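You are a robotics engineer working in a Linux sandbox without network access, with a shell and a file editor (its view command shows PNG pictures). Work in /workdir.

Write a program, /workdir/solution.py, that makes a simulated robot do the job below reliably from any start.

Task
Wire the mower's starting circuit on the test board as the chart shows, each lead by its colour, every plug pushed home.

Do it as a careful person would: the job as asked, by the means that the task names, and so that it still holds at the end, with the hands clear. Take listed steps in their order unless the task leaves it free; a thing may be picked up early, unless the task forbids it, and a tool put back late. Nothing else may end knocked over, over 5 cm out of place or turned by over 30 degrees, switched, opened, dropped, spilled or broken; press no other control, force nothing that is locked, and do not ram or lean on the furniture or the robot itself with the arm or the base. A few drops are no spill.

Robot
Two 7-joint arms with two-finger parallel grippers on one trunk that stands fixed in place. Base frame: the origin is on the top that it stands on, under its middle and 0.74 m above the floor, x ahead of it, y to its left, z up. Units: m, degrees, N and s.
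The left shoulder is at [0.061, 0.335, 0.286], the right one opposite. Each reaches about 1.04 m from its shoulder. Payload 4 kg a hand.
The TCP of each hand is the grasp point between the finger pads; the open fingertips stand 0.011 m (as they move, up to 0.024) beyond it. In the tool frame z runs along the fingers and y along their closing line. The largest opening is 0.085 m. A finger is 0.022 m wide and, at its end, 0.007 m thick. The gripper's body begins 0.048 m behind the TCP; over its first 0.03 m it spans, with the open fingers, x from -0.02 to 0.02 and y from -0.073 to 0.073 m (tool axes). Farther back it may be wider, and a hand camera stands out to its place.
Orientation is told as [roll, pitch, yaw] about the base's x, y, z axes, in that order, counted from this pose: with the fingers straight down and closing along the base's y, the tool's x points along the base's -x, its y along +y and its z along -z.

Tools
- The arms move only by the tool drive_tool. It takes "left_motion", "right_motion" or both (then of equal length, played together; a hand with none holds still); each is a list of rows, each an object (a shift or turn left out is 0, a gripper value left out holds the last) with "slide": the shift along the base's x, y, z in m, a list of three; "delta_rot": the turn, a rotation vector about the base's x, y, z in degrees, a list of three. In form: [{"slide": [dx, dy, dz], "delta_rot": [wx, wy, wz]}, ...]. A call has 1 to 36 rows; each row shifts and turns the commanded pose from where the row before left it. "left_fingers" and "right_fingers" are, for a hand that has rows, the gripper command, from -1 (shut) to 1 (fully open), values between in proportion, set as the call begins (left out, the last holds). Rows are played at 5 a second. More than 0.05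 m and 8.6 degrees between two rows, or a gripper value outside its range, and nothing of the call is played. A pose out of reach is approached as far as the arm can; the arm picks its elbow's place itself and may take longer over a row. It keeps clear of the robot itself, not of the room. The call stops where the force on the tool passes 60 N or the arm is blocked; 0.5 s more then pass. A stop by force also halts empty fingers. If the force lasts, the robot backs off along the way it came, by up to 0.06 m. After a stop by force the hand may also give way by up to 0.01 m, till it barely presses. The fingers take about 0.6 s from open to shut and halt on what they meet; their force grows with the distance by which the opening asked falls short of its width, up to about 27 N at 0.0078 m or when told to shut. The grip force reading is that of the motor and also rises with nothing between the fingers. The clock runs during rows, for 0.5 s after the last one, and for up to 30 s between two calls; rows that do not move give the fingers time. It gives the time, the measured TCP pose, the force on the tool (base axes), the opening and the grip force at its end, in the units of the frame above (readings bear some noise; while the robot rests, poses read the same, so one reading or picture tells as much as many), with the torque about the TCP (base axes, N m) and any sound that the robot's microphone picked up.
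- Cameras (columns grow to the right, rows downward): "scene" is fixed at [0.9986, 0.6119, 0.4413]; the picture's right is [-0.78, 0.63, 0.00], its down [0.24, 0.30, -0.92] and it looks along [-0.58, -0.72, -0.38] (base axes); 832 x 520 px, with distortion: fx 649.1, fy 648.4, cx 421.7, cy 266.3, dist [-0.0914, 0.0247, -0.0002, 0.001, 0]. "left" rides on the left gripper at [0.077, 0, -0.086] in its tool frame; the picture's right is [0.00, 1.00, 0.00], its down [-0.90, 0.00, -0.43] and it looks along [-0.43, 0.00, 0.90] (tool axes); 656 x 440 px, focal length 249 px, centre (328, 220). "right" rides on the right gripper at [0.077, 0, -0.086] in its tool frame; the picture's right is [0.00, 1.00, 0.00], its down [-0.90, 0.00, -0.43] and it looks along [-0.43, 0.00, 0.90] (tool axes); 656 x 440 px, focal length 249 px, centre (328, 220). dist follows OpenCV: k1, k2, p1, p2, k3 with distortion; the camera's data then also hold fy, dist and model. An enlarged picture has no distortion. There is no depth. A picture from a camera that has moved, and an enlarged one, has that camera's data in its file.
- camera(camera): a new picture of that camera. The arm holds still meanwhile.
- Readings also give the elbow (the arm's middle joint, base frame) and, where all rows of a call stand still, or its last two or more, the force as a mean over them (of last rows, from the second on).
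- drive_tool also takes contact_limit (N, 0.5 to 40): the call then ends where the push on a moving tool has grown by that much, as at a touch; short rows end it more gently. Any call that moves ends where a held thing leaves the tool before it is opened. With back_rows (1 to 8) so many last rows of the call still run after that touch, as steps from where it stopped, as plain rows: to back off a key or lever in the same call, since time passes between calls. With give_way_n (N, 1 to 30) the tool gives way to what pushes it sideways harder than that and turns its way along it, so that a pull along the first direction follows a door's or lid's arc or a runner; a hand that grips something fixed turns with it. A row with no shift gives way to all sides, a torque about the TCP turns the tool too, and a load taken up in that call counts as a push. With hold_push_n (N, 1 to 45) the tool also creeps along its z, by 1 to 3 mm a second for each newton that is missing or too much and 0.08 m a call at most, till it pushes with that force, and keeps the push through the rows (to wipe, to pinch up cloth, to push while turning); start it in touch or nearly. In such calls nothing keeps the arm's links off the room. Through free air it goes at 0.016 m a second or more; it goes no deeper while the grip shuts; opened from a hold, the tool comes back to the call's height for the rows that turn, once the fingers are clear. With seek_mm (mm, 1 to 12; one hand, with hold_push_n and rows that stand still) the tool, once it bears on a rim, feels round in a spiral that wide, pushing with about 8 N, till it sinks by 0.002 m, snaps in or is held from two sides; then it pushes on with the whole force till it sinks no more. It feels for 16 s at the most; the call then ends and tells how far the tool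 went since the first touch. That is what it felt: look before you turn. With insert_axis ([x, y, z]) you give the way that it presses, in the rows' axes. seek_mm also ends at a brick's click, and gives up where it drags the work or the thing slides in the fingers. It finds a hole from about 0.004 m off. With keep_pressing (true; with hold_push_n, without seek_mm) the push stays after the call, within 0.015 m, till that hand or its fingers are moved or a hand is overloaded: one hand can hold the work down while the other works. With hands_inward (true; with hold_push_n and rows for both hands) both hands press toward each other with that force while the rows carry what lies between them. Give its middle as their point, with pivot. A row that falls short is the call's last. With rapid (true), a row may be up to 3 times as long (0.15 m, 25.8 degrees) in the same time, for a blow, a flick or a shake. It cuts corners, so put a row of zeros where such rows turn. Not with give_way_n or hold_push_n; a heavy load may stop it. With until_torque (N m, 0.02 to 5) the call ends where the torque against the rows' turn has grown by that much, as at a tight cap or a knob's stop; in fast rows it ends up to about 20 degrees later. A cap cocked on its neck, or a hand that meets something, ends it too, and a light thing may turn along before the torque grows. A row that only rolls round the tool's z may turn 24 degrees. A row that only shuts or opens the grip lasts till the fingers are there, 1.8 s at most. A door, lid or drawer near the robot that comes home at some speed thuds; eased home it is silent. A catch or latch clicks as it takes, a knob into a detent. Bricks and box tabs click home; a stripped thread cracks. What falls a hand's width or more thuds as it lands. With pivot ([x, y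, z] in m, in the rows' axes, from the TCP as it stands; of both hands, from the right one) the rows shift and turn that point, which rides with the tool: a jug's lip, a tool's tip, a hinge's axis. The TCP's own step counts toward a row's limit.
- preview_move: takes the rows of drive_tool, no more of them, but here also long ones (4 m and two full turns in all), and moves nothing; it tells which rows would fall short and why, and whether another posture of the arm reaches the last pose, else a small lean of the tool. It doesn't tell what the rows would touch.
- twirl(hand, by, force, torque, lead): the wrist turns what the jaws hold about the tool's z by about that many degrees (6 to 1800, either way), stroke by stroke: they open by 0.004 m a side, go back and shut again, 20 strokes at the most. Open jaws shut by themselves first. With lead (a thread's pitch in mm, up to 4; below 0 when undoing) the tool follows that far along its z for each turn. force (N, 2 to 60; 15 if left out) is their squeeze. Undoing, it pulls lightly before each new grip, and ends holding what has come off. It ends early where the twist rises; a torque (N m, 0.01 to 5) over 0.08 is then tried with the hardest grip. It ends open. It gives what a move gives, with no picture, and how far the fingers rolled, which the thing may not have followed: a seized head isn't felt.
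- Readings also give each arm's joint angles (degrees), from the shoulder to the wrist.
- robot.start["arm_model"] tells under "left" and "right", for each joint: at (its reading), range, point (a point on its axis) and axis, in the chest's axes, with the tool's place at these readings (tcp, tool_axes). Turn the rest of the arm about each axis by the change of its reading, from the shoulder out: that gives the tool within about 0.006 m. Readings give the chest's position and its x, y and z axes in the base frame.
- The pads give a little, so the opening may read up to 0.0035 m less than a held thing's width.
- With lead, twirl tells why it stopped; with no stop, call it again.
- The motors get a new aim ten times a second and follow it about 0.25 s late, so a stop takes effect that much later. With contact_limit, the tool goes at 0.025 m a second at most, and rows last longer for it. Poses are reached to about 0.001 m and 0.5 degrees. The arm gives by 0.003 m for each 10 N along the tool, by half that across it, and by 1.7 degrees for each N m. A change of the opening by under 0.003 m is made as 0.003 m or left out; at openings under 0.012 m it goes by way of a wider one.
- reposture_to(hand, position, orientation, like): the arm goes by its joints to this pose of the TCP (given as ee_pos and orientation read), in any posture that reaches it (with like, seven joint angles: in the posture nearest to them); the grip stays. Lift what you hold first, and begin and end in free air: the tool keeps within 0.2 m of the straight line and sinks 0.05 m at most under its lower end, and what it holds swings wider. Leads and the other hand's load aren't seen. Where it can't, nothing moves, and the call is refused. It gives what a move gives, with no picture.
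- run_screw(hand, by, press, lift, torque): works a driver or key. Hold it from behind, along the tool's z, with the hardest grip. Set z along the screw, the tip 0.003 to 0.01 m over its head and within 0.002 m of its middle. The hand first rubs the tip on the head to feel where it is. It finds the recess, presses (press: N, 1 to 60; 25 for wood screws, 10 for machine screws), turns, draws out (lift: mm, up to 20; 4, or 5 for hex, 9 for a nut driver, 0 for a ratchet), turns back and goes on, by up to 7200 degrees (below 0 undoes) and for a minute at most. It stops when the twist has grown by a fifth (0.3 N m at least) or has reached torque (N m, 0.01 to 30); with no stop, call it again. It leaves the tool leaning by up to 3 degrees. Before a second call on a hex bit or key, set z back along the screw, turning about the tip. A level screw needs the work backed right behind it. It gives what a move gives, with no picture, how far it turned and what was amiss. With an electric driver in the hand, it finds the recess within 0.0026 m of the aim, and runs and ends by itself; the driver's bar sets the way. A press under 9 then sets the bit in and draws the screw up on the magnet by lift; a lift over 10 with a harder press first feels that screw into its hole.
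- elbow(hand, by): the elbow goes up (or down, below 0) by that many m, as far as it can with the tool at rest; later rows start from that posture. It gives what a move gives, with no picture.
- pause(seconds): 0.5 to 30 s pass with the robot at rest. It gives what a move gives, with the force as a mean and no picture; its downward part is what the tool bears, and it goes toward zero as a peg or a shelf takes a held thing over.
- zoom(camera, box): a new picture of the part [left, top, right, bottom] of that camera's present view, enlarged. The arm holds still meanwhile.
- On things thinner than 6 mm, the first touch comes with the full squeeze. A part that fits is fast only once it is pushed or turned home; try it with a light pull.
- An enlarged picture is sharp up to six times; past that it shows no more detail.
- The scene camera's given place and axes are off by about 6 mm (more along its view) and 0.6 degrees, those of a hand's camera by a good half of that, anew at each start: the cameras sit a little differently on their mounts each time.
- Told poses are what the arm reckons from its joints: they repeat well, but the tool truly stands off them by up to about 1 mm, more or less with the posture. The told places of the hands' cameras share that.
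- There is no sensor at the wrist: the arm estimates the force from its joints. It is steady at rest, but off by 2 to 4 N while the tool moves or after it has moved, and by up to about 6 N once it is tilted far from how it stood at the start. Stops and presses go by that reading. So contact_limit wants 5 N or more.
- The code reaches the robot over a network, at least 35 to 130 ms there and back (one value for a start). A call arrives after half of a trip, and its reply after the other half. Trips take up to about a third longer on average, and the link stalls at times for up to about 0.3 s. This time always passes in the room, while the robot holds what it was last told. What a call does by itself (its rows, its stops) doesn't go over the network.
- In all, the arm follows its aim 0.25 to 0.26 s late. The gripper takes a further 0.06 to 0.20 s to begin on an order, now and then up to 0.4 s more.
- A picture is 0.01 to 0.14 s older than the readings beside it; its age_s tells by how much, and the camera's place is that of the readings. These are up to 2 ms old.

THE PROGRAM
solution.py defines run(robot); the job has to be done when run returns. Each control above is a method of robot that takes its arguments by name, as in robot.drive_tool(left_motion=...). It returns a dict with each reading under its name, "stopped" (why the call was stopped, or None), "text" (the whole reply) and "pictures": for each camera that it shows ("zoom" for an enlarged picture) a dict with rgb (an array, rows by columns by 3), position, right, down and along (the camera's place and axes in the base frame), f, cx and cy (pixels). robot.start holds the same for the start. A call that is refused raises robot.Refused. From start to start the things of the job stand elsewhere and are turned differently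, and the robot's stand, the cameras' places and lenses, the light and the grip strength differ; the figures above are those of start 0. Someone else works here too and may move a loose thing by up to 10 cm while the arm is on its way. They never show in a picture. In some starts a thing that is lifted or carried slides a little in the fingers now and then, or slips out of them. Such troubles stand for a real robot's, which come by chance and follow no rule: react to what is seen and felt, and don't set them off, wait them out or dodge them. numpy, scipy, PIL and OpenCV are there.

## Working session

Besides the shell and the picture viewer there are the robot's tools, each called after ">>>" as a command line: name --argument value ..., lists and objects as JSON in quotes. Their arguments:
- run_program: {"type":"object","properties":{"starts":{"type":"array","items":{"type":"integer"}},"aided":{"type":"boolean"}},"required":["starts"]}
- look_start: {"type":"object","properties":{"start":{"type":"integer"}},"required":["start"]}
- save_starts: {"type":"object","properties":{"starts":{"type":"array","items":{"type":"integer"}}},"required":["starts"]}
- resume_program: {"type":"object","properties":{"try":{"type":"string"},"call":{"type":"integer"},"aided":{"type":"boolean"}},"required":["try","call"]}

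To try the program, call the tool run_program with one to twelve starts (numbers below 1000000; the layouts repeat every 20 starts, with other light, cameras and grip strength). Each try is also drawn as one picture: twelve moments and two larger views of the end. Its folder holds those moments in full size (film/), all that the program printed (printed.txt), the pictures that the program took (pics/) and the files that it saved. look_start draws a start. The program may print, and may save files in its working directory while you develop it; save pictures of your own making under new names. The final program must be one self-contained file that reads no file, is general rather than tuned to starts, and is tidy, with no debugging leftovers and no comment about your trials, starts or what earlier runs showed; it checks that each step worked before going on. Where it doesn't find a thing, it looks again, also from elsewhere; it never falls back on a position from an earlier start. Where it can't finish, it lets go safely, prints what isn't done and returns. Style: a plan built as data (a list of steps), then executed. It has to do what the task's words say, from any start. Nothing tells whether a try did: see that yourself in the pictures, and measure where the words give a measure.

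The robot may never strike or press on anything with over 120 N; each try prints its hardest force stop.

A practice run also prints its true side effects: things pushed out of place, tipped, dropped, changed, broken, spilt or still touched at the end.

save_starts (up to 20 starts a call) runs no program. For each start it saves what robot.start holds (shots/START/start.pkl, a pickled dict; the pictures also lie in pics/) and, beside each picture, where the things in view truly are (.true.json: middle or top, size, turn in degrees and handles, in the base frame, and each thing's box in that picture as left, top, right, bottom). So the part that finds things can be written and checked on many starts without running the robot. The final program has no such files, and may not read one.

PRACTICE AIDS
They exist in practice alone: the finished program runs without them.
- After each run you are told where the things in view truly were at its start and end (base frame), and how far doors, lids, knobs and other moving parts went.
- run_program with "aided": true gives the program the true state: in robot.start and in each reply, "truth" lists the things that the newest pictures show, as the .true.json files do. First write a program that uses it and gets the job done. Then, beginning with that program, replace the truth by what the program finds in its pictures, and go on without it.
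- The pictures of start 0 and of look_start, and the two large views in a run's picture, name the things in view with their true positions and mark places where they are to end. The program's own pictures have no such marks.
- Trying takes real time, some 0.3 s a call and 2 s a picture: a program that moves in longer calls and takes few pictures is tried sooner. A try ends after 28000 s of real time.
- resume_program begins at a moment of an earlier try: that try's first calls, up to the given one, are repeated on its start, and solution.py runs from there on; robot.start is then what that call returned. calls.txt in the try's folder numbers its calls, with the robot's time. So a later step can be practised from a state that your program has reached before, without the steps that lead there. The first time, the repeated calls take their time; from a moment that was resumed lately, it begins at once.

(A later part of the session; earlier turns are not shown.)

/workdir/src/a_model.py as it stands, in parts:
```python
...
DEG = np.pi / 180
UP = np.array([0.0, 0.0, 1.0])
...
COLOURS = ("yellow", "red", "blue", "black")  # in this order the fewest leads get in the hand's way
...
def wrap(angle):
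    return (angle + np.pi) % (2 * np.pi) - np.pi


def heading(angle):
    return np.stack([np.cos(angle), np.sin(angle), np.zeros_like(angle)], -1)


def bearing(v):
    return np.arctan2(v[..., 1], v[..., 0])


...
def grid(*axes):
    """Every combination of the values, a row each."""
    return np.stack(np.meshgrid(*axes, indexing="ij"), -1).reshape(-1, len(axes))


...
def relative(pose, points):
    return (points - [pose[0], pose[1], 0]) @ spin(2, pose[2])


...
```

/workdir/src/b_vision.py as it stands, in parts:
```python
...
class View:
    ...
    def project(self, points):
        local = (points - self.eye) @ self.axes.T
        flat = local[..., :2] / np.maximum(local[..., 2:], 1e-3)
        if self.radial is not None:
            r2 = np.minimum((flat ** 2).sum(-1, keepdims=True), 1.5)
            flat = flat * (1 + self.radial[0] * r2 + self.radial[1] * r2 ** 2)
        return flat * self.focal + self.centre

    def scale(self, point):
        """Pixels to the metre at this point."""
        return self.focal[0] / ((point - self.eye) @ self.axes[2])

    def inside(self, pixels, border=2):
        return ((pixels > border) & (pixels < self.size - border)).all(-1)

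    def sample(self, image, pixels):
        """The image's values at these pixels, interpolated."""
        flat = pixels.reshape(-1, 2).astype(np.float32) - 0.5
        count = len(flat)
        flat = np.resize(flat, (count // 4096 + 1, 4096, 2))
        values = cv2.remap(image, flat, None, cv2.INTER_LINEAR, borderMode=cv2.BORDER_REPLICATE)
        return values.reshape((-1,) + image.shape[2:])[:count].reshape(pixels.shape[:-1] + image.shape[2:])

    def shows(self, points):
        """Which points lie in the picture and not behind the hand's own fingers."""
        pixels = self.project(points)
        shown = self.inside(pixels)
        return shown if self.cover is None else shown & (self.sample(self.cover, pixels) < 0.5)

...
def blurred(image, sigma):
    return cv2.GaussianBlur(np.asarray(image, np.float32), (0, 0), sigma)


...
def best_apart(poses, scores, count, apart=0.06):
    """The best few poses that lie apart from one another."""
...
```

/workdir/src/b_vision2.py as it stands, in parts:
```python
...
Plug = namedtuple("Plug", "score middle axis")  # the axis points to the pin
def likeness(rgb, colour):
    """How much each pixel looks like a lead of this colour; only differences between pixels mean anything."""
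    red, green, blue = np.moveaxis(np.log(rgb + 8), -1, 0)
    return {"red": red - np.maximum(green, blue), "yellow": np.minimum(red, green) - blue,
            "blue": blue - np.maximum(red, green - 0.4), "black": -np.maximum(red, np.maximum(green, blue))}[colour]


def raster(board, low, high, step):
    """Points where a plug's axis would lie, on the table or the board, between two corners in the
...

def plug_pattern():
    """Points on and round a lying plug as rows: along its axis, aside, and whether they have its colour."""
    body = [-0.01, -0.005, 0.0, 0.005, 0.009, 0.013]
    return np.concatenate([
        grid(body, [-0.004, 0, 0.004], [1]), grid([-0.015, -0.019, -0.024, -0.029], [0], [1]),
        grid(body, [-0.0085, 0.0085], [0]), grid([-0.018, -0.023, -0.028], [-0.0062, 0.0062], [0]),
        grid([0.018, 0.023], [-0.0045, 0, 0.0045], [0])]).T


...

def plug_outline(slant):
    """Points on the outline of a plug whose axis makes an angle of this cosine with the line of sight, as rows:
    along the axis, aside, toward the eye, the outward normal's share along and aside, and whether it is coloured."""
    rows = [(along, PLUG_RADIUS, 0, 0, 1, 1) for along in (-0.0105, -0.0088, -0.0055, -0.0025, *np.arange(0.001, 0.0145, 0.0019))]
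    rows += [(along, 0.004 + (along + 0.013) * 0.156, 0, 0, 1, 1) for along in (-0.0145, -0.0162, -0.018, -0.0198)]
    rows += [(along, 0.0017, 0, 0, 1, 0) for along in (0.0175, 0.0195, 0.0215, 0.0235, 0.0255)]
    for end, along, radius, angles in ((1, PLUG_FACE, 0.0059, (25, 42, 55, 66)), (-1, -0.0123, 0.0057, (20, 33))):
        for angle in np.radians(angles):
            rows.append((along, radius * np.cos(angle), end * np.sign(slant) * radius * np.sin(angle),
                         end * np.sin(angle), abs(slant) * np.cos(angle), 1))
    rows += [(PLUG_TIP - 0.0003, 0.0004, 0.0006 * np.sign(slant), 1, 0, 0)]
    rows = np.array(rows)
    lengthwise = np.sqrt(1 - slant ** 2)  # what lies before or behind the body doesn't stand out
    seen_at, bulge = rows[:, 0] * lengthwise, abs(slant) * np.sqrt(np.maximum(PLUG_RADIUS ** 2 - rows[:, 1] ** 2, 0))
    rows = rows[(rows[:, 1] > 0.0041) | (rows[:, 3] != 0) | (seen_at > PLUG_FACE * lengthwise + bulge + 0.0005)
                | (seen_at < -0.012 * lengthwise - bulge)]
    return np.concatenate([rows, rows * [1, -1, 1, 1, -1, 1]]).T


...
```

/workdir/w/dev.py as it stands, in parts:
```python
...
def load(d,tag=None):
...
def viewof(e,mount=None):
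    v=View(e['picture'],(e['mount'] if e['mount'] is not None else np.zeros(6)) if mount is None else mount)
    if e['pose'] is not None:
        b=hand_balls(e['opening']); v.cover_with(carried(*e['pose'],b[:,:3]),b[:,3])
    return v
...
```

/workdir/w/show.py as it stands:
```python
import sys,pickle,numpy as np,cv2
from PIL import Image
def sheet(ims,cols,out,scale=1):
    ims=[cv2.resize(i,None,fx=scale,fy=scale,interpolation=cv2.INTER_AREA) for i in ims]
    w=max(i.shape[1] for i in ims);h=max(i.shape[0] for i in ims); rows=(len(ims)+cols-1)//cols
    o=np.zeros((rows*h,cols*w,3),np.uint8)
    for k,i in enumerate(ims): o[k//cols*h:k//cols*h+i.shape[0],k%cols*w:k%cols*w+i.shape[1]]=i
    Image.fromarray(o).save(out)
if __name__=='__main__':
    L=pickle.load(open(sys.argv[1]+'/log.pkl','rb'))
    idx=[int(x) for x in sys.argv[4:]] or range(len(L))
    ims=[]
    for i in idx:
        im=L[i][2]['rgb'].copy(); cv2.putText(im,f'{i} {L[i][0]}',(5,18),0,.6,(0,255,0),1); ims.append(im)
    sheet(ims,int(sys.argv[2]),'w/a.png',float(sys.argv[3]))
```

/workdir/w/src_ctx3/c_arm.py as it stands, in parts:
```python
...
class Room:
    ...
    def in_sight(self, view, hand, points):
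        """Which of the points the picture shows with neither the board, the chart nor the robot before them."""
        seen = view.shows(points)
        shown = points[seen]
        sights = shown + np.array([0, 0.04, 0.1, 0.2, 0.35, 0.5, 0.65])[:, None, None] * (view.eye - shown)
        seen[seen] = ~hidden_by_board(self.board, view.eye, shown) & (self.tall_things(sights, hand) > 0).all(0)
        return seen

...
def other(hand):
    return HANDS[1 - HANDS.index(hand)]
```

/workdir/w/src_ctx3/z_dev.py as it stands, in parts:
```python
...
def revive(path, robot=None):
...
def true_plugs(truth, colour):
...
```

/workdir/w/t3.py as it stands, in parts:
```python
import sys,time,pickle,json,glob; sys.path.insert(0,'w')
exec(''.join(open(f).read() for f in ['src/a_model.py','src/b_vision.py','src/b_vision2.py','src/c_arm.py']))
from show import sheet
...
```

```bash
cd /workdir; for s in 105 115; do head -20 runs/016_start$s/notes.txt | cut -c1-330; done; python3 w/dev.py runs/016_start105 3 0.7 study_chart
```

```text
[0 t0] == raise the hands
[2 t2] took 1 s real
[2 t2] == find the board
[10 t17] board [ 0.216 -0.492  0.014] [ 0.2175 -0.5001  0.0035] 0.9824
[10 t17] took 14 s real
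[10 t17] == read the chart
[12 t21] chart [ 0.0275 -0.5008  0.0035] [-0.031  -0.5209  0.0735] 0.5309
[13 t21] [-0.031  -0.5209  0.0455] {'battery -': 'black', 'battery +': 'red', 'solenoid COIL': 'yellow', 'switch LIGHTS': None, 'switch START': 'yellow', 'motor -': 'black', 'motor +': 'blue'}
[16 t32] chart [-0.031  -0.5209  0.0455] [-0.0458 -0.5266  0.0455] 0.4123
[17 t32] [-0.04   -0.5223  0.0455] {'battery -': 'black', 'battery +': 'red', 'solenoid COIL': 'yellow', 'switch LIGHTS': None, 'switch START': 'yellow', 'motor -': 'black', 'motor +': 'blue', 'solenoid IN': 'red'}
[20 t44] chart [-0.04   -0.5223  0.0455] [-0.0397 -0.5273  0.0455] 0.3531
[23 t55] chart [-0.04   -0.5223  0.0455] [-0.04   -0.5223  0.0455] 0.4081
[24 t55] [-0.04   -0.5223  0.0455] {'battery -': 'black', 'battery +': 'red', 'solenoid COIL': 'yellow', 'switch LIGHTS': None, 'switch START': 'yellow', 'motor -': 'black', 'motor +': 'blue', 'solenoid IN': 'red'}
[24 t55] TROUBLE the chart couldn't be read
[24 t55] took 42 s real
[24 t55] == calibrate the left camera
[33 t74] labels left 0.662 [-0.0087 -0.0004  0.    ]
[36 t87] labels left 0.9343 [-0.0015  0.0041  0.    ]
[37 t87] labels left 0.9559 [-0.0018  0.0011  0.    ]
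[40 t94] labels left 0.9009 [-0.0052  0.0045  0.    ]
[0 t0] == raise the hands
[2 t3] took 2 s real
[2 t3] == find the board
[10 t20] board [ 0.21  -0.404 -0.014] [ 0.2135 -0.3983  0.0017] 0.794
[10 t20] took 19 s real
[10 t20] == read the chart
[17 t40] chart [ 0.0235 -0.3986  0.0017] [ 0.0109 -0.3637 -0.0683] 0.3535
[20 t49] chart [ 0.0235 -0.3986  0.0017] [-0.0045 -0.3688 -0.0683] 0.4064
[21 t49] [-0.0165 -0.3699 -0.0403] {'battery -': 'black', 'solenoid IN': 'red', 'solenoid OUT': 'blue', 'switch LIGHTS': None, 'switch START': None}
[24 t58] chart [-0.0165 -0.3699 -0.0403] [-0.0013 -0.3655 -0.0403] 0.4087
[25 t58] [-0.0016 -0.3695 -0.0683] {'battery -': 'black', 'solenoid IN': 'red', 'solenoid OUT': 'blue', 'switch LIGHTS': None, 'switch START': None, 'solenoid COIL': 'yellow'}
[28 t69] chart [-0.0016 -0.3695 -0.0683] [-0.0162 -0.3635 -0.0683] 0.44
[29 t69] [-0.0226 -0.3671 -0.0963] {'battery -': 'black', 'solenoid IN': 'red', 'solenoid OUT': 'blue', 'switch LIGHTS': None, 'switch START': None, 'solenoid COIL': 'yellow', 'motor -': 'black', 'motor +': 'blue'}
[29 t69] TROUBLE the chart couldn't be read
[29 t69] took 59 s real
[29 t69] == calibrate the left camera
[32 t77] labels left 0.6005 [-0.0003 -0.0044  0.    ]
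[35 t86] labels left 0.5534 [-0.0042  0.0026  0.    ]
[36 t86] labels left 0.4866 [ 0.0001 -0.0033  0.    ]
[40 t93] labels left 0.4764 [-0.0056  0.0008  0.    ]
```

View /workdir/w/a.png

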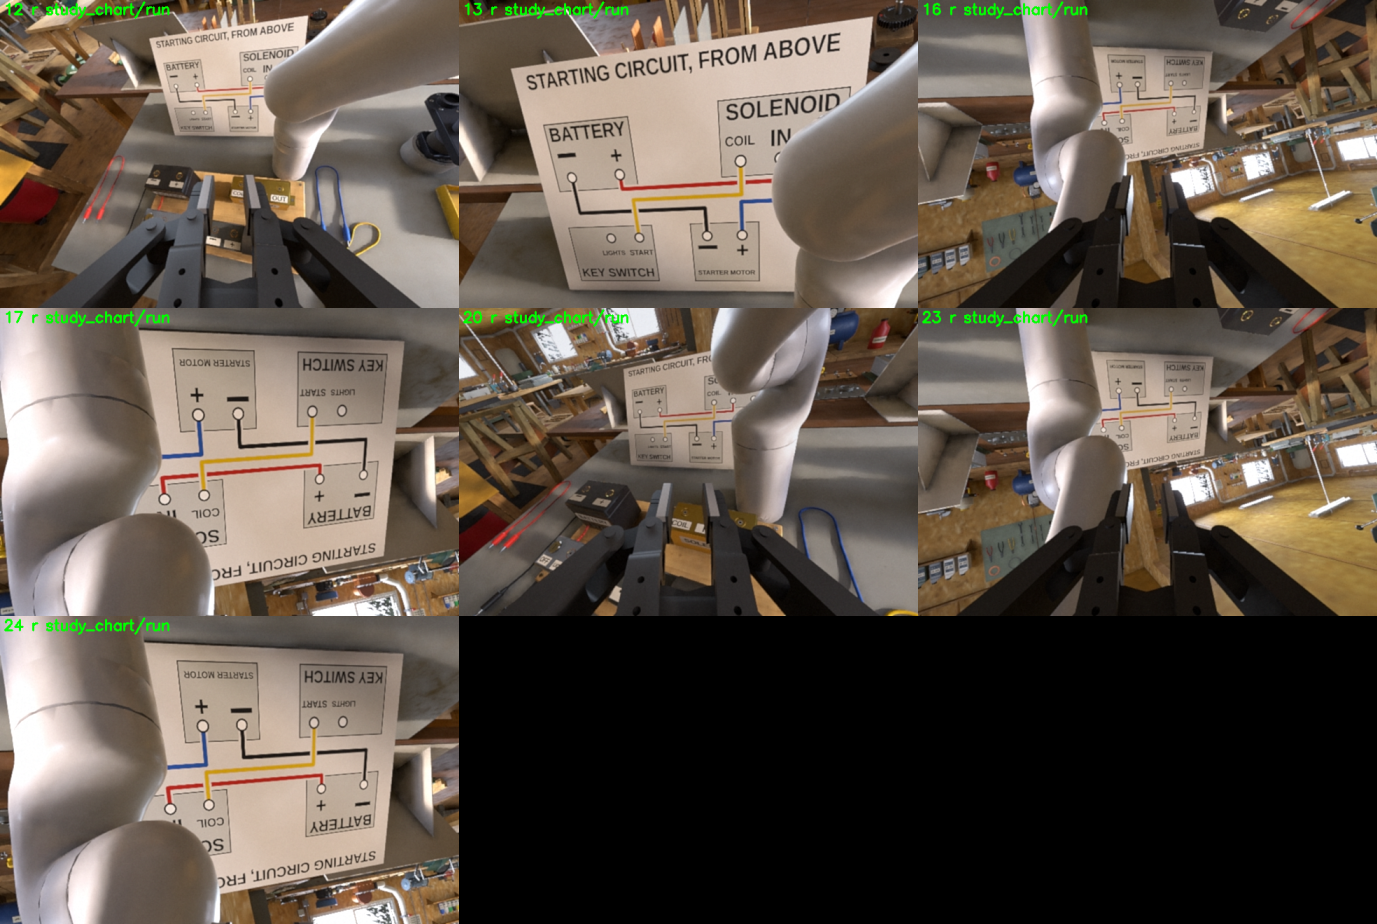

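```bash
cd /workdir; python3 w/dev.py runs/016_start115 3 0.6 study_chart; for d in runs/016*; do echo $d $(grep -c "\] chart" $d/notes.txt) $(grep "\] chart" $d/notes.txt | awk '{print $NF}' | tr '\n' ' ') $(grep calibrated $d/notes.txt | awk '{print $NF}' | tr '\n' ' ') $(grep "labels" $d/notes.txt | awk '{print $5}' | sort -n | sed -n '1p;5p;$p' | tr '\n' ' '); done
```

```text
runs/016_start102 1 0.614 0.1219 0.1219 0.6072 0.7774 1
runs/016_start103 1 0.5784 0.1154 0.1224 0.5133 0.8708 0.9962
runs/016_start104 1 0.5475 0.1221 0.1409 0.5033 0.6485 0.9412
runs/016_start105 4 0.5309 0.4123 0.3531 0.4081 0.3118 0.2314 0.662 0.9343 1
runs/016_start106 1 0.6266 0.3713 0.1834 0.4184 0.6462 0.8428
runs/016_start107 1 0.6343 0.104 0.1188 0.5586 0.5906 1
runs/016_start108 1 0.651 0.1182 0.1215 0.496 0.7594 1
runs/016_start109 1 0.632 0.1233 0.1456 0.4396 0.7585 0.9584
runs/016_start111 1 0.4937 0.1419 0.1689 0.5366 0.9516 1
runs/016_start112 1 0.4782 0.1123 0.1155 0.452 0.7858 1
runs/016_start113 1 0.4583 0.1615 0.1778 0.548 0.9596 0.9996
runs/016_start115 4 0.3535 0.4064 0.4087 0.44 0.1058 0.1377 0.4764 0.5534 0.7331
```

View /workdir/w/a.png

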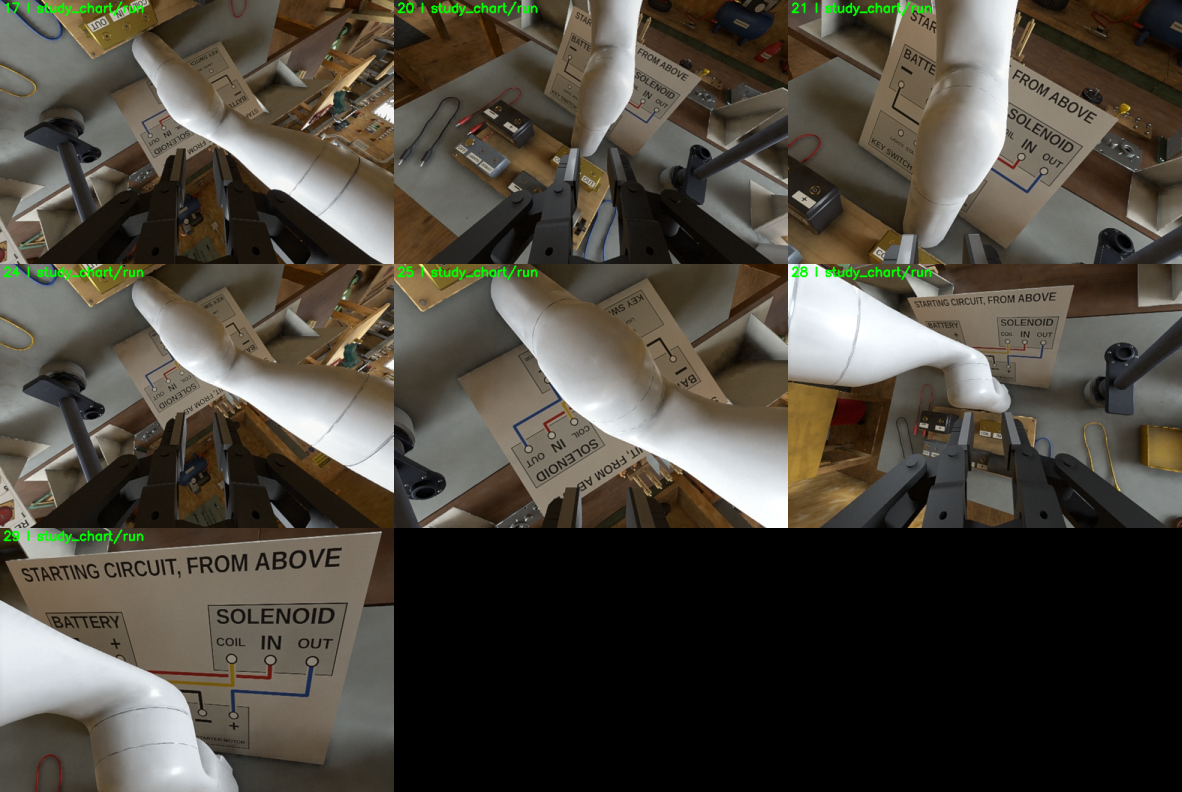

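```bash
cd /workdir; cat > w/t15.py <<'EOF'
from dev import *
ims=[]
for d in sorted(glob.glob('/workdir/runs/016*')):
    L=load(d,'search')
    n=0
    for e in L:
        if e['picture']['f']<300: continue
        v=viewof(e)
        for c,u,t in true_plugs(e['truth'],'black')[:1]:
            m=c-0.004*u
            if not v.shows(m[None]).all(): continue
            side=np.cross(UP,u)
            P=m+np.arange(-0.05,0.04,0.0005)[None,:,None]*u+np.arange(-0.025,0.025,0.0005)[:,None,None]*side
            im=v.sample(v.rgb,v.project(P)); im=np.clip(255*(im/ (np.percentile(im,95)*1.3))**0.8,0,255).astype(np.uint8)
            cv2.putText(im,f"{d[-3:]} {e['call']} {v.scale(m)/1000:.1f}",(2,10),0,.35,(0,255,0),1)
            ims.append(im)
print(len(ims))
cols=8
while len(ims)%cols: ims.append(0*ims[0])
S=np.vstack([np.hstack(ims[i:i+cols]) for i in range(0,len(ims),cols)])
cv2.imwrite('/workdir/w/a.png',S[...,::-1])
EOF
cd w; python3 t15.py
```

```text
70
```

View /workdir/w/a.png

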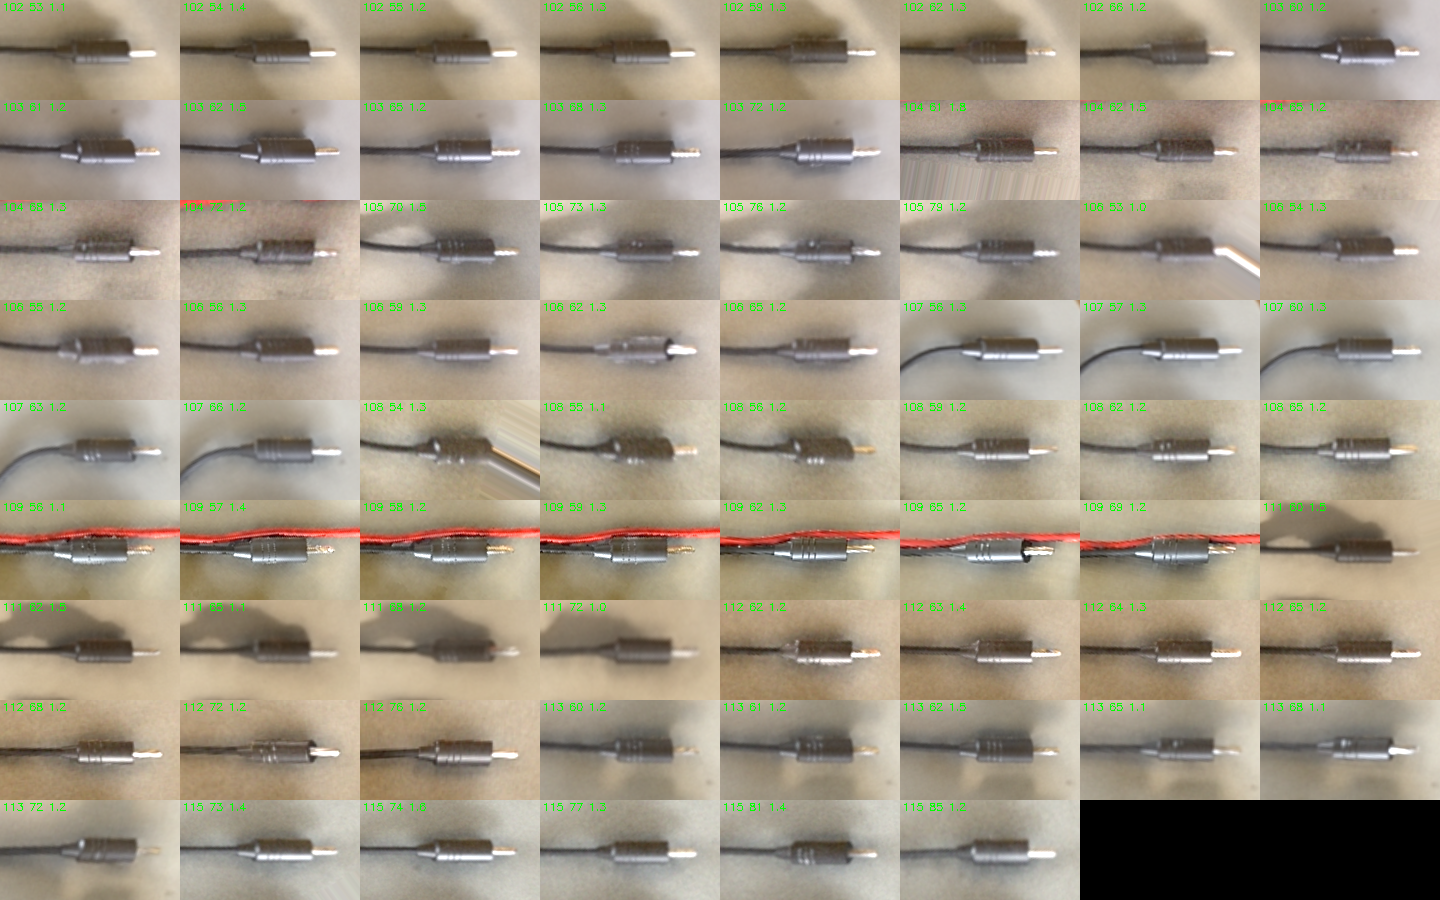

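```bash
cd /workdir; cat > w/t16.py <<'EOF'
# dataset of rectified search pictures
from dev import *
D=[]
for d in sorted(glob.glob('/workdir/runs/016*')+glob.glob('/workdir/runs/015*')+glob.glob('/workdir/runs/014*')):
    st=sorted(glob.glob(d+'/state_*.pkl'),key=lambda s:int(s.split('_')[-1][:-4]))
    if not st: continue
    _,job=revive(st[-1]); room=job.room
    for e in load(d,'search'):
        if e['picture']['f']<300 or not e['truth']: continue
        v=viewof(e)
        pts=raster(room.board,(-0.2,-0.52),(0.25,0.52),0.01)
        ok=v.shows(pts)
        if ok.sum()<50: continue
        mid=v.eye-v.axes[2]*v.eye[2]/v.axes[2,2]
        P=v.project(pts); k=np.linalg.norm(P-v.size/2,axis=-1).argmin()
        c=relative(room.board,pts.reshape(-1,3)[k])[:2]
        pts=raster(room.board,c-0.17,c+0.17,0.001)
        sub=pts[::4,::4]; al=room.in_sight(v,e['hand'],sub)&v.inside(v.project(sub),30)&(sub[...,2]<0.02)
        al=np.kron(al,np.ones((4,4),bool))[:pts.shape[0],:pts.shape[1]]
        rgb=v.sample(v.rgb,v.project(pts)).astype(np.uint8)
        T={col:[(relative(room.board,cc-0.004*u)[:2]-(c-0.17),wrap(bearing(u)-room.board[2]),cc[2],t.get('tilt')) for cc,u,t in true_plugs(e['truth'],col)] for col in COLOURS}
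        D.append(dict(run=d.split('/')[-1],call=e['call'],rgb=rgb,allowed=al,T=T,low=c-0.17))
pickle.dump(D,open('D.pkl','wb')); print(len(D))
EOF
cd w; time python3 t16.py
```

```text
359
real	0m36.679s
user	1m9.636s
sys	0m0.598s
```

```bash
cd /workdir; cat > w/t17.py <<'EOF'
from dev import *
def shifted(im,along,aside):
    return np.roll(im,(-along,-aside),(0,1))
def stretch(im,a,b):
    return shifted(cv2.blur(im,(1,b-a+1)),(a+b+1)//2,0)
def widen(im,n): return cv2.dilate(im,np.ones((1,n)))
def ridge(im,h): return im-np.maximum(shifted(im,0,h),shifted(im,0,-h))
def parts(logs,like,others):
    bright=logs.mean(-1)
    r=np.tanh(ridge(bright,3)/0.3)
    pin=stretch(widen(r,1),18,26)
    beyond=stretch(np.maximum(widen(r,3),0),33,39)
    cord=widen(stretch(np.tanh(ridge(like,5)/0.2),-30,-22),5)
    step=np.linalg.norm(shifted(logs,0,1)-shifted(logs,0,-1),axis=-1)
    edge=widen(stretch(np.tanh(step/0.5),-10,13),3)
    l,rr=shifted(edge,0,6),shifted(edge,0,-6)
    e2=stretch(np.tanh(step/0.5),20,30)
    beside=(shifted(e2,0,6)+shifted(e2,0,-6))/2
    def body(im):
        s=stretch(im,-10,13); inner=cv2.blur(s,(9,1))
        o=cv2.blur(s,(3,1))
        return inner-(shifted(o,0,10)+shifted(o,0,-10))/2
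    def face(im):
        return stretch(cv2.blur(im,(9,1)),10,13)-(shifted(stretch(cv2.blur(im,(3,1)),18,22),0,5)+shifted(stretch(cv2.blur(im,(3,1)),18,22),0,-5))/2
    fstep=np.tanh(np.linalg.norm(shifted(logs,1,0)-shifted(logs,-1,0),axis=-1)/0.5)
    fstep=shifted(cv2.dilate(cv2.blur(fstep,(11,1)),np.ones((3,1))),15,0)
    rootpin=stretch(r,5,12)
    return np.stack([pin,beyond,cord,np.minimum(l,rr),np.maximum(l,rr),beside,np.tanh(body(like)/0.4),np.tanh(np.maximum(np.max([body(o) for o in others],0),0)/0.4),np.tanh(face(like)/0.3),fstep,np.maximum(rootpin,0)],-1)
NAMES='pin beyond cord emin emax beside body other face fstep root'.split()
def detect(rgb,allowed,colour,W,count=12):
    rgb=blurred(rgb,0.5); n=rgb.shape[0]
    im=np.dstack([np.log(rgb+12),likeness(rgb,colour)]+[likeness(rgb,c) for c in COLOURS[:3] if c!=colour])
    best=np.full(rgb.shape[:2],-9,np.float32); F=np.zeros(rgb.shape[:2]+(len(NAMES)+1,),np.float32)
    N=int(n*1.42)
    for yaw in np.arange(60)*6.0:
        M=cv2.getRotationMatrix2D((rgb.shape[1]/2,n/2),-yaw,1); M[:,2]+=[(N-rgb.shape[1])/2,(N-n)/2]
        t=np.dstack([cv2.warpAffine(im[...,k:k+4],M,(N,N),borderMode=cv2.BORDER_REPLICATE) for k in (0,4)])
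        f=parts(t[...,:3],np.ascontiguousarray(t[...,3]),[np.ascontiguousarray(t[...,k]) for k in range(4,t.shape[2])])
        s=f@W
        s=cv2.warpAffine(s,M,rgb.shape[1::-1],flags=cv2.INTER_NEAREST|cv2.WARP_INVERSE_MAP)
        up=(s>best)&allowed
        best[up]=s[up]
        ij=np.argwhere(up); q=np.rint(ij[:,::-1]@M[:,:2].T+M[:,2]).astype(int)
        F[up]=np.c_[f[q[:,1],q[:,0]],np.full(len(q),yaw)]
    out=[]
    for _ in range(count):
        i,j=np.unravel_index(best.argmax(),best.shape)
        if best[i,j]<-8: break
        out.append((best[i,j],i,j,F[i,j].copy())); cv2.circle(best,(int(j),int(i)),12,-9,-1)
    return out
if __name__=='__main__':
    D=pickle.load(open('D.pkl','rb'))
    W=np.array([1,-.5,.7,.8,.3,-.5,.7,-1,.4,.3,-.4],np.float32)
    d=[d for d in D if d['T']['black']][5]
    t=time.time(); R=detect(d['rgb'],d['allowed'],'black',W); print(time.time()-t,d['T']['black'])
    for r in R[:4]: print(np.round(r[0],2),r[1:3],np.round(r[3],2))
EOF
cd w; python3 t17.py
```

```text
2.0823864936828613 [(array([0.3972, 0.1465]), -0.1593609924441286, 0.006, 90), (array([0.4053, 0.1945]), -0.1593609924441286, 0.006, 90)]
2.29 (207, 211) [ -0.04   0.01   0.95   0.46   0.65   0.05   0.9    0.05   0.98   0.54   0.   210.  ]
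2.2 (195, 232) [  0.01   0.01   0.97   0.21   0.87   0.03   0.89   0.13   0.95   0.78   0.   186.  ]
2.03 (214, 175) [ -0.02   0.01   1.     0.28   0.71   0.03   0.8    0.16   0.97   0.53   0.   174.  ]
2.02 (243, 229) [  0.35   0.     0.99   0.59   0.6    0.31   0.32   0.04   0.48   0.35   0.   156.  ]
```

```bash
cd /workdir/w; cat > t18.py <<'EOF'
from t17 import *
from multiprocessing import Pool
cv2.setNumThreads(1)
D=pickle.load(open('D.pkl','rb'))
def vis(d,col):
    out=[]
    for p,yaw,z,tilt in d['T'][col]:
        i,j=np.rint(p*1000).astype(int)
        if 25<i<d['rgb'].shape[0]-25 and 25<j<d['rgb'].shape[1]-25 and d['allowed'][i-2:i+3,j-2:j+3].all() and z<0.015: out.append((i,j,yaw))
    return out
def one(a):
    k,col,W=a; d=D[k]; R=detect(d['rgb'],d['allowed'],col,W,8); T=vis(d,col)
    allT=[(p*1000,yaw) for p,yaw,z,t in d['T'][col]]
    rows=[]
    for s,i,j,f in R:
        near=[(np.hypot(i-p[0],j-p[1]),abs(wrap(np.radians(f[-1])-yaw))/DEG) for p,yaw in allT]
        m=min(near,default=(99,0))
        lab=1 if m[0]<5 and m[1]<15 else (0 if m[0]>9 or m[1]>40 else -1)
        rows.append((k,lab,s,i,j,m[0],m[1],*f))
    miss=[(k,t) for t in T if not any(r[1]==1 and np.hypot(r[3]-t[0],r[4]-t[1])<6 for r in rows)]
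    return rows,miss,len(T)
if __name__=='__main__':
    col=sys.argv[1]; W=np.array(eval(sys.argv[2]),np.float32)
    ks=[k for k,d in enumerate(D) if (vis(d,col) and k%int(sys.argv[3])==0) or k%(4*int(sys.argv[3]))==1]
    with Pool(2) as p: R=p.map(one,[(k,col,W) for k in ks])
    rows=np.array([r for a,_,_ in R for r in a]); miss=[m for _,b,_ in R for m in b]
    pickle.dump((rows,miss),open(f'rows_{col}_{sys.argv[4]}.pkl','wb'))
    print(len(ks),'pics',sum(r[2] for r in R),'true',len(miss),'missed',[(D[k]['run'],D[k]['call']) for k,_ in miss[:10]])
    print('true',np.percentile(rows[rows[:,1]==1,2],[0,2,5,10,25,50,90]).round(2))
    print('false',np.sort(rows[rows[:,1]==0,2])[::-1][[0,1,2,5,10,20,50]].round(2))
EOF
time OMP_NUM_THREADS=1 python3 t18.py black "[1,-.5,.7,.8,.3,-.5,.7,-1,.4,.3,-.4]" 1 a
```

```text
182 pics 200 true 17 missed [('015_start10', 55), ('015_start10', 181), ('015_start10', 181), ('015_start10', 230), ('015_start10', 230), ('015_start10', 386), ('015_start10', 386), ('015_start10', 388), ('015_start10', 408), ('015_start10', 414)]
true [1.58 1.97 2.11 2.25 2.54 2.84 3.28]
false [2.78 2.75 2.7  2.68 2.59 2.49 2.35]
real	3m31.153s
user	6m46.222s
sys	0m8.498s
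```

```bash
cd /workdir/w; cat > t19.py <<'EOF'
from t17 import *
from scipy.optimize import minimize
D=pickle.load(open('D.pkl','rb'))
rows=[];miss=[]
for f in sys.argv[1:]:
    r,m=pickle.load(open(f,'rb')); rows.append(r); miss=m
last=len(rows[-1]); rows=np.concatenate(rows); 
R=rows[rows[:,1]>=0]; X=np.c_[R[:,7:-1],np.ones(len(R))]; y=R[:,1]
f=lambda w:np.logaddexp(0,-(2*y-1)*(X@w)).sum()+0.03*(w[:-1]**2).sum()
w=minimize(f,np.zeros(X.shape[1])).x
print(dict(zip(NAMES+['b'],w.round(1))))
print('pos mean',X[y==1].mean(0).round(2)); print('neg mean',X[y==0].mean(0).round(2))
s=X@w
print('true',np.percentile(s[y==1],[0,2,5,10,25,50,90]).round(1)); print('false',np.sort(s[y==0])[::-1][[0,1,2,5,10,20,50]].round(1))
def crop(k,i,j,yaw,txt):
    rgb=D[int(k)]['rgb']; u=np.array([np.cos(yaw),np.sin(yaw)]); v=np.array([-u[1],u[0]])
    P=np.array([i,j])+np.arange(-50,40,.5)[None,:,None]*u+np.arange(-25,25,.5)[:,None,None]*v
    im=cv2.remap(rgb,P[...,::-1].astype(np.float32),None,cv2.INTER_LINEAR).astype(np.float32)
    im=np.clip(255*(im/(np.percentile(im,95)*1.3+1))**0.8,0,255).astype(np.uint8)
    cv2.putText(im,f"{D[int(k)]['run'][2:].replace('_start',':')} {D[int(k)]['call']} {txt}",(2,10),0,.35,(0,255,0),1); return im
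ims=[crop(r[0],r[3],r[4],np.radians(r[-1]),f'F {v:.1f}') for r,v in sorted(zip(R[y==0].tolist(),s[y==0]),key=lambda t:-t[1])[:16]]
ims+=[crop(r[0],r[3],r[4],np.radians(r[-1]),f'T {v:.1f}') for r,v in sorted(zip(R[y==1].tolist(),s[y==1]),key=lambda t:t[1])[:16]]
ims+=[crop(k,*t,'miss') for k,t in miss[:24]]
while len(ims)%8: ims.append(0*ims[0])
cv2.imwrite('a.png',np.vstack([np.hstack(ims[i:i+8]) for i in range(0,len(ims),8)])[...,::-1])
EOF
python3 t19.py rows_black_a.pkl
```

```text
{'pin': 8.2, 'beyond': -7.7, 'cord': 4.3, 'emin': 8.9, 'emax': 1.9, 'beside': -11.3, 'body': 0.9, 'other': -1.8, 'face': 3.9, 'fstep': 6.1, 'root': -2.2, 'b': -18.8}
pos mean [0.7  0.01 0.95 0.56 0.75 0.1  0.66 0.19 0.85 0.75 0.   1.  ]
neg mean [0.18 0.04 0.84 0.36 0.66 0.23 0.71 0.14 0.6  0.41 0.01 1.  ]
true [-4.9 -2.6 -1.6 -0.1  2.7  4.7  8. ]
false [ 0.7  0.6  0.6 -0.3 -0.5 -0.9 -1.9]
```

View /workdir/w/a.png

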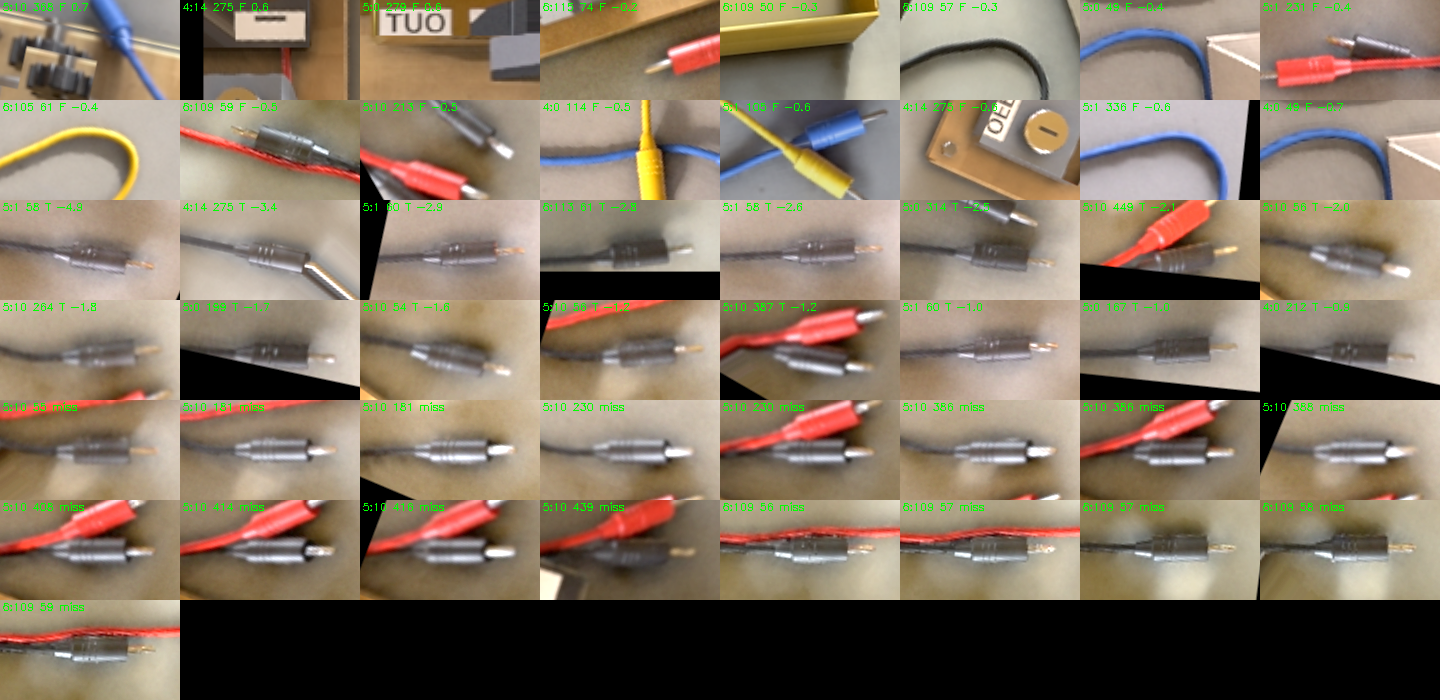

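```bash
cd /workdir/w; cat > parts.py <<'EOF'
import cv2, numpy as np
def moved(im,along,aside): return np.roll(im,(-along,-aside),(0,1))
def stretch(im,a,b): return moved(cv2.blur(im,(1,b-a+1)),(a+b+1)//2,0)
def widen(im,n): return cv2.dilate(im,np.ones((1,n)))
def ridge(im,h): return np.maximum(im-np.maximum(moved(im,0,h),moved(im,0,-h)),0)
def parts(logs,like,other):
    red=np.ascontiguousarray(logs[...,0])
    r=np.tanh(ridge(red,3)/0.25)
    F={}
    F['pin']=stretch(r,18,26)
    F['end']=1-stretch(widen(r,3),33,39)
    c=np.tanh(ridge(like,5)/0.2)
    F['cord']=widen(stretch(c,-30,-22),5)
    F['far']=stretch(widen(c,13),-44,-32)
    step=np.tanh(np.linalg.norm(moved(logs,0,1)-moved(logs,0,-1),axis=-1)/0.5)
    edge=widen(stretch(step,-10,13),3)
    F['flank']=np.sqrt(moved(edge,0,6)*moved(edge,0,-6))
    e2=stretch(step,20,30)
    F['beside']=1-(moved(e2,0,6)+moved(e2,0,-6))/2
    s=stretch(like,-10,13); o=cv2.blur(s,(3,1))
    F['body']=np.tanh(np.maximum(widen(o,9)-(moved(o,0,11)+moved(o,0,-11))/2,0)/0.4)
    F['other']=1-np.tanh(np.maximum(stretch(cv2.blur(other,(7,1)),-10,13)-0.3,0)/0.3)
    front=stretch(cv2.blur(like,(3,1)),18,22)
    F['face']=np.tanh(np.maximum(stretch(widen(like,7),11,14)-(moved(front,0,5)+moved(front,0,-5))/2,0)/0.3)
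    f=np.tanh(np.linalg.norm(moved(logs,1,0)-moved(logs,-1,0),axis=-1)/0.5)
    F['fstep']=moved(cv2.dilate(cv2.blur(f,(11,1)),np.ones((3,1))),15,0)
    F['root']=np.tanh(np.maximum(stretch(red,18,23)-stretch(red,10,14),0)/0.5)
    e3=stretch(step,-34,-24)
    F['beside2']=1-np.minimum(moved(e3,0,7),moved(e3,0,-7))
    return F
EOF
cat > t20.py <<'EOF'
from dev import *
import importlib, parts as PP
from scipy.optimize import minimize
from t18 import D,vis
def patch(k,i,j,yaw):
    rgb=D[int(k)]['rgb']; u=np.array([np.cos(yaw),np.sin(yaw)]); v=np.array([-u[1],u[0]])
    P=np.array([i,j])+np.arange(-56,48)[:,None,None]*u+np.arange(-20,20)[None,:,None]*v
    return cv2.remap(blurred(rgb,0.5),P[...,::-1].astype(np.float32),None,cv2.INTER_LINEAR,borderMode=cv2.BORDER_REPLICATE)
def feats(items,col,turns,win):
    out=[]
    for it in items:
        fs=[]
        for t in turns:
            p=patch(it[0],it[1],it[2],it[3]+t*DEG)
            F=PP.parts(np.log(p+12),likeness(p,col),np.max([likeness(p,c) for c in COLOURS[:3] if c!=col],0))
            fs.append(np.stack(list(F.values()),-1)[56-win:57+win,20-win:21+win].reshape(-1,len(F)))
        out.append(np.concatenate(fs))
    return np.log(np.array(out)+0.1),list(F)
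def crop(k,i,j,yaw,txt):
    rgb=D[int(k)]['rgb']; u=np.array([np.cos(yaw),np.sin(yaw)]); v=np.array([-u[1],u[0]])
    P=np.array([i,j])+np.arange(-50,40,.5)[None,:,None]*u+np.arange(-25,25,.5)[:,None,None]*v
    im=cv2.remap(rgb,P[...,::-1].astype(np.float32),None,cv2.INTER_LINEAR).astype(np.float32)
    im=np.clip(255*(im/(np.percentile(im,95)*1.3+1))**0.8,0,255).astype(np.uint8)
    cv2.putText(im,f"{D[int(k)]['run'][2:].replace('_start',':')} {D[int(k)]['call']} {txt}",(2,10),0,.35,(0,255,0),1); return im
if __name__=='__main__':
    col='black'
    pos=[(k,*t) for k,d in enumerate(D) for t in vis(d,col)]
    rows=np.concatenate([pickle.load(open(f,'rb'))[0] for f in glob.glob('rows_black_*.pkl')])
    neg=[(r[0],r[3],r[4],np.radians(r[-1])) for r in rows[(rows[:,1]==0)&(rows[:,5]>12)]]
    Xp,names=feats(pos,col,(-6,0,6),4); Xn,_=feats(neg,col,(0,),2)
    w=np.r_[np.ones(len(names)),0]
    for _ in range(5):
        A=Xp[np.arange(len(Xp)),(Xp@w[:-1]).argmax(1)]; B=Xn[np.arange(len(Xn)),(Xn@w[:-1]).argmax(1)]
        X=np.c_[np.r_[A,B],np.ones(len(A)+len(B))]; y=np.r_[np.ones(len(A)),-np.ones(len(B))]
        w=minimize(lambda w:np.logaddexp(0,-y*(X@w)).sum()+0.1*((w[:-1]-1)**2).sum(),w).x
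    print(dict(zip(names+['b'],w.round(1).tolist())))
    sp,sn=A@w[:-1]+w[-1],B@w[:-1]+w[-1]
    print('pos',np.exp(A).mean(0).round(2)-.1,'\nneg',np.exp(B).mean(0).round(2)-.1)
    print(len(sp),len(sn),'true',np.percentile(sp,[0,2,5,10,25,50,90]).round(1),'false',np.sort(sn)[::-1][[0,1,2,5,10,20,50]].round(1))
    ims=[crop(*neg[i],f'F {sn[i]:.1f}') for i in np.argsort(-sn)[:16]]+[crop(*pos[i],f'T {sp[i]:.1f}') for i in np.argsort(sp)[:16]]
    cv2.imwrite('a.png',np.vstack([np.hstack(ims[i:i+8]) for i in range(0,len(ims),8)])[...,::-1])
EOF
time python3 t20.py
```

```text
{'pin': 4.3, 'end': 3.2, 'cord': 3.6, 'far': 3.8, 'flank': 4.3, 'beside': 6.7, 'body': 2.1, 'other': 3.5, 'face': 2.0, 'fstep': 5.8, 'root': 2.2, 'beside2': 1.3, 'b': 5.9}
pos [0.79 0.99 0.97 0.98 0.67 0.89 0.87 1.   0.95 0.78 0.94 0.86] 
neg [0.22 0.96 0.84 0.81 0.46 0.77 0.84 0.85 0.85 0.45 0.63 0.85]
200 1209 true [-1.4  0.4  1.   1.8  3.4  4.9  6.3] false [ 1.4  1.   0.6 -0.4 -1.7 -2.1 -3.1]
real	0m2.835s
user	0m2.700s
sys	0m0.335s
```

```bash
cd /workdir; python3 - <<'EOF'
s=open('src/b_vision2.py').read()
a=s.index('def plug_pattern():'); b=s.index('def plug_outline(')
new='''def plug_evidence(image):
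    """For a plug lying at each pixel with its pin down the rows: how well all its parts show, up to 1. A pixel is
    a millimetre; the layers are log red, green and blue, the likeness to the plug's colour and to any other."""
    def at(layer, along, aside=0):
        return np.roll(layer, (-along, -aside), (0, 1))

    def mean(layer, first, last, width=1):
        return at(cv2.blur(layer, (width, last - first + 1)), (first + last + 1) // 2)

    def best(layer, width, length=1):
        return cv2.dilate(layer, np.ones((length, width)))

    def sides(layer, aside):
        return (at(layer, 0, aside) + at(layer, 0, -aside)) / 2

    def some(amount, scale):
        return np.tanh(np.maximum(amount, 0) / scale)

    def ridge(layer, aside):
        return layer - np.maximum(at(layer, 0, aside), at(layer, 0, -aside))

    def step(along, aside):
        return some(np.sqrt(sum((at(layer, along, aside) - at(layer, -along, -aside)) ** 2 for layer in image[:3])), 0.5)

    red, own, foreign = image[0], image[3], image[4]
    metal, cord, edge = some(ridge(red, 3), 0.25), some(ridge(own, 5), 0.2), step(0, 1)
    flank, body = best(mean(edge, -10, 13), 3), mean(own, -10, 13, 3)
    parts = [  # weight, evidence
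        (4, mean(metal, 18, 26)),  # the pin
        (2, some(mean(red, 18, 23) - mean(red, 10, 14) if image[5] else 1, 0.5)),
        (3, 1 - mean(best(metal, 3), 33, 39)),  # nothing beyond its tip
        (6, 1 - sides(mean(edge, 20, 30), 6)),  # nothing beside it
        (5, at(best(mean(step(1, 0), 0, 0, 11), 1, 3), 15)),  # the body's face
        (2, some(mean(best(own, 7), 11, 14) - sides(mean(own, 18, 22, 3), 5), 0.3)),
        (4, np.sqrt(at(flank, 0, 6) * at(flank, 0, -6))),  # its flanks
        (2, some(best(body, 9) - sides(body, 11), 0.4)),  # its colour
        (4, 1 - some(mean(foreign, -10, 13, 7) - 0.3, 0.3)),
        (4, best(mean(cord, -30, -22), 5)),  # the cord
        (4, mean(best(cord, 13), -44, -32))]
    return np.exp(sum(weight * np.log(0.1 + 0.9 * evidence) for weight, evidence in parts) / 20)


def spot_plugs(view, colour, points, allowed, count):
    """Plugs that seem to lie at the allowed points of a millimetre raster, the best first."""
    rgb = blurred(view.sample(blurred(view.rgb, max(0.3, 0.0004 * view.scale(points.mean((0, 1))))), view.project(points)), 0.5)
    foreign = np.max([likeness(rgb, name) for name in COLOURS if name not in (colour, "black")], 0)
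    layers = [*np.moveaxis(np.log(rgb + 12), -1, 0), likeness(rgb, colour), foreign]
    size, side = rgb.shape[1::-1], int(np.hypot(*rgb.shape[:2]))
    scores, yaws = np.zeros(rgb.shape[:2], np.float32), np.zeros(rgb.shape[:2])
    for yaw in range(0, 360, 6):
        turn = cv2.getRotationMatrix2D(np.divide(size, 2), -yaw, 1)
        turn[:, 2] += np.subtract(side, size) / 2
        image = [cv2.warpAffine(layer, turn, (side, side), borderMode=cv2.BORDER_REPLICATE) for layer in layers]
        score = cv2.warpAffine(plug_evidence(image + [colour == "black"]), turn, size, flags=cv2.INTER_LINEAR | cv2.WARP_INVERSE_MAP)
        yaws[score > scores], scores = yaw * DEG, np.maximum(score, scores)
    rows = np.dstack([points, yaws + bearing(points[1, 0] - points[0, 0]), scores * (allowed & view.shows(points))]).reshape(-1, 5)
    return [Plug(row[4], row[:3], heading(row[3])) for row in best_apart(rows, rows[:, 4], count, 0.011)]


'''
open('src/b_vision2.py','w').write(s[:a]+new+s[b:])
EOF
cat > w/t21.py <<'EOF'
from dev import *
from t18 import D,vis
from multiprocessing import Pool
class Flat:
    def __init__(s,rgb): s.rgb=rgb.astype(np.float32)
    def scale(s,p): return 0
    def project(s,p): return p
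    def sample(s,im,p): return im
    def shows(s,p): return True
def one(a):
    k,col=a; d=D[k]; n,m=d['rgb'].shape[:2]
    pts=grid(np.arange(n)*1e-3,np.arange(m)*1e-3,[0]).reshape(n,m,3)
    R=spot_plugs(Flat(d['rgb']),col,pts,d['allowed'],6); T=vis(d,col)
    allT=[(p*1000,yaw) for p,yaw,z,t in d['T'][col]]
    rows=[]
    for p in R:
        i,j=p.middle[:2]*1000; y=bearing(p.axis)
        mm=min([(np.hypot(i-q[0],j-q[1]),abs(wrap(y-yaw))/DEG) for q,yaw in allT],default=(99,0))
        lab=1 if mm[0]<5 and mm[1]<15 else (0 if mm[0]>9 or mm[1]>40 else -1)
        rows.append((k,lab,p.score,i,j,*mm,y/DEG))
    return rows,[(k,t) for t in T if not any(r[1]==1 and np.hypot(r[3]-t[0],r[4]-t[1])<6 for r in rows)],len(T)
if __name__=='__main__':
    from t20 import crop
    ims=[]
    for col in sys.argv[1].split(','):
        n=int(sys.argv[2])
        ks=[k for k,d in enumerate(D) if (vis(d,col) and k%n==0) or k%(3*n)==1]
        with Pool(2) as p: R=p.map(one,[(k,col) for k in ks])
        rows=np.array([r for a,_,_ in R for r in a]); miss=[m for _,b,_ in R for m in b]
        pickle.dump((rows,miss),open(f'rows_{col}_{sys.argv[3]}.pkl','wb'))
        print(col,len(ks),'pics',sum(r[2] for r in R),'true',len(miss),'missed')
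        print(' true',np.percentile(rows[rows[:,1]==1,2],[0,2,5,10,25,50,90]).round(2),'false',np.sort(rows[rows[:,1]==0,2])[::-1][[0,1,2,5,10,20,50]].round(2))
        F=rows[rows[:,1]==0]; F=F[np.argsort(-F[:,2])[:8]]; T=rows[rows[:,1]==1]; T=T[np.argsort(T[:,2])[:8]]
        row=[crop(k,*t,'miss') for k,t in miss[:4]]+[crop(r[0],r[3],r[4],r[-1]*DEG,f'T {r[2]:.2f}') for r in T]
        ims+=[crop(r[0],r[3],r[4],r[-1]*DEG,f'F {r[2]:.2f}') for r in F]+row[:8]
    cv2.imwrite('a.png',np.vstack([np.hstack(ims[i:i+8]) for i in range(0,len(ims),8)])[...,::-1])
EOF
cd w; time OMP_NUM_THREADS=1 python3 t21.py black 1 b
```

```text
black 195 pics 200 true 0 missed
 true [0.45 0.6  0.64 0.67 0.73 0.79 0.85] false [0.68 0.67 0.66 0.64 0.62 0.61 0.58]
real	2m11.616s
user	3m28.016s
sys	0m45.414s
```

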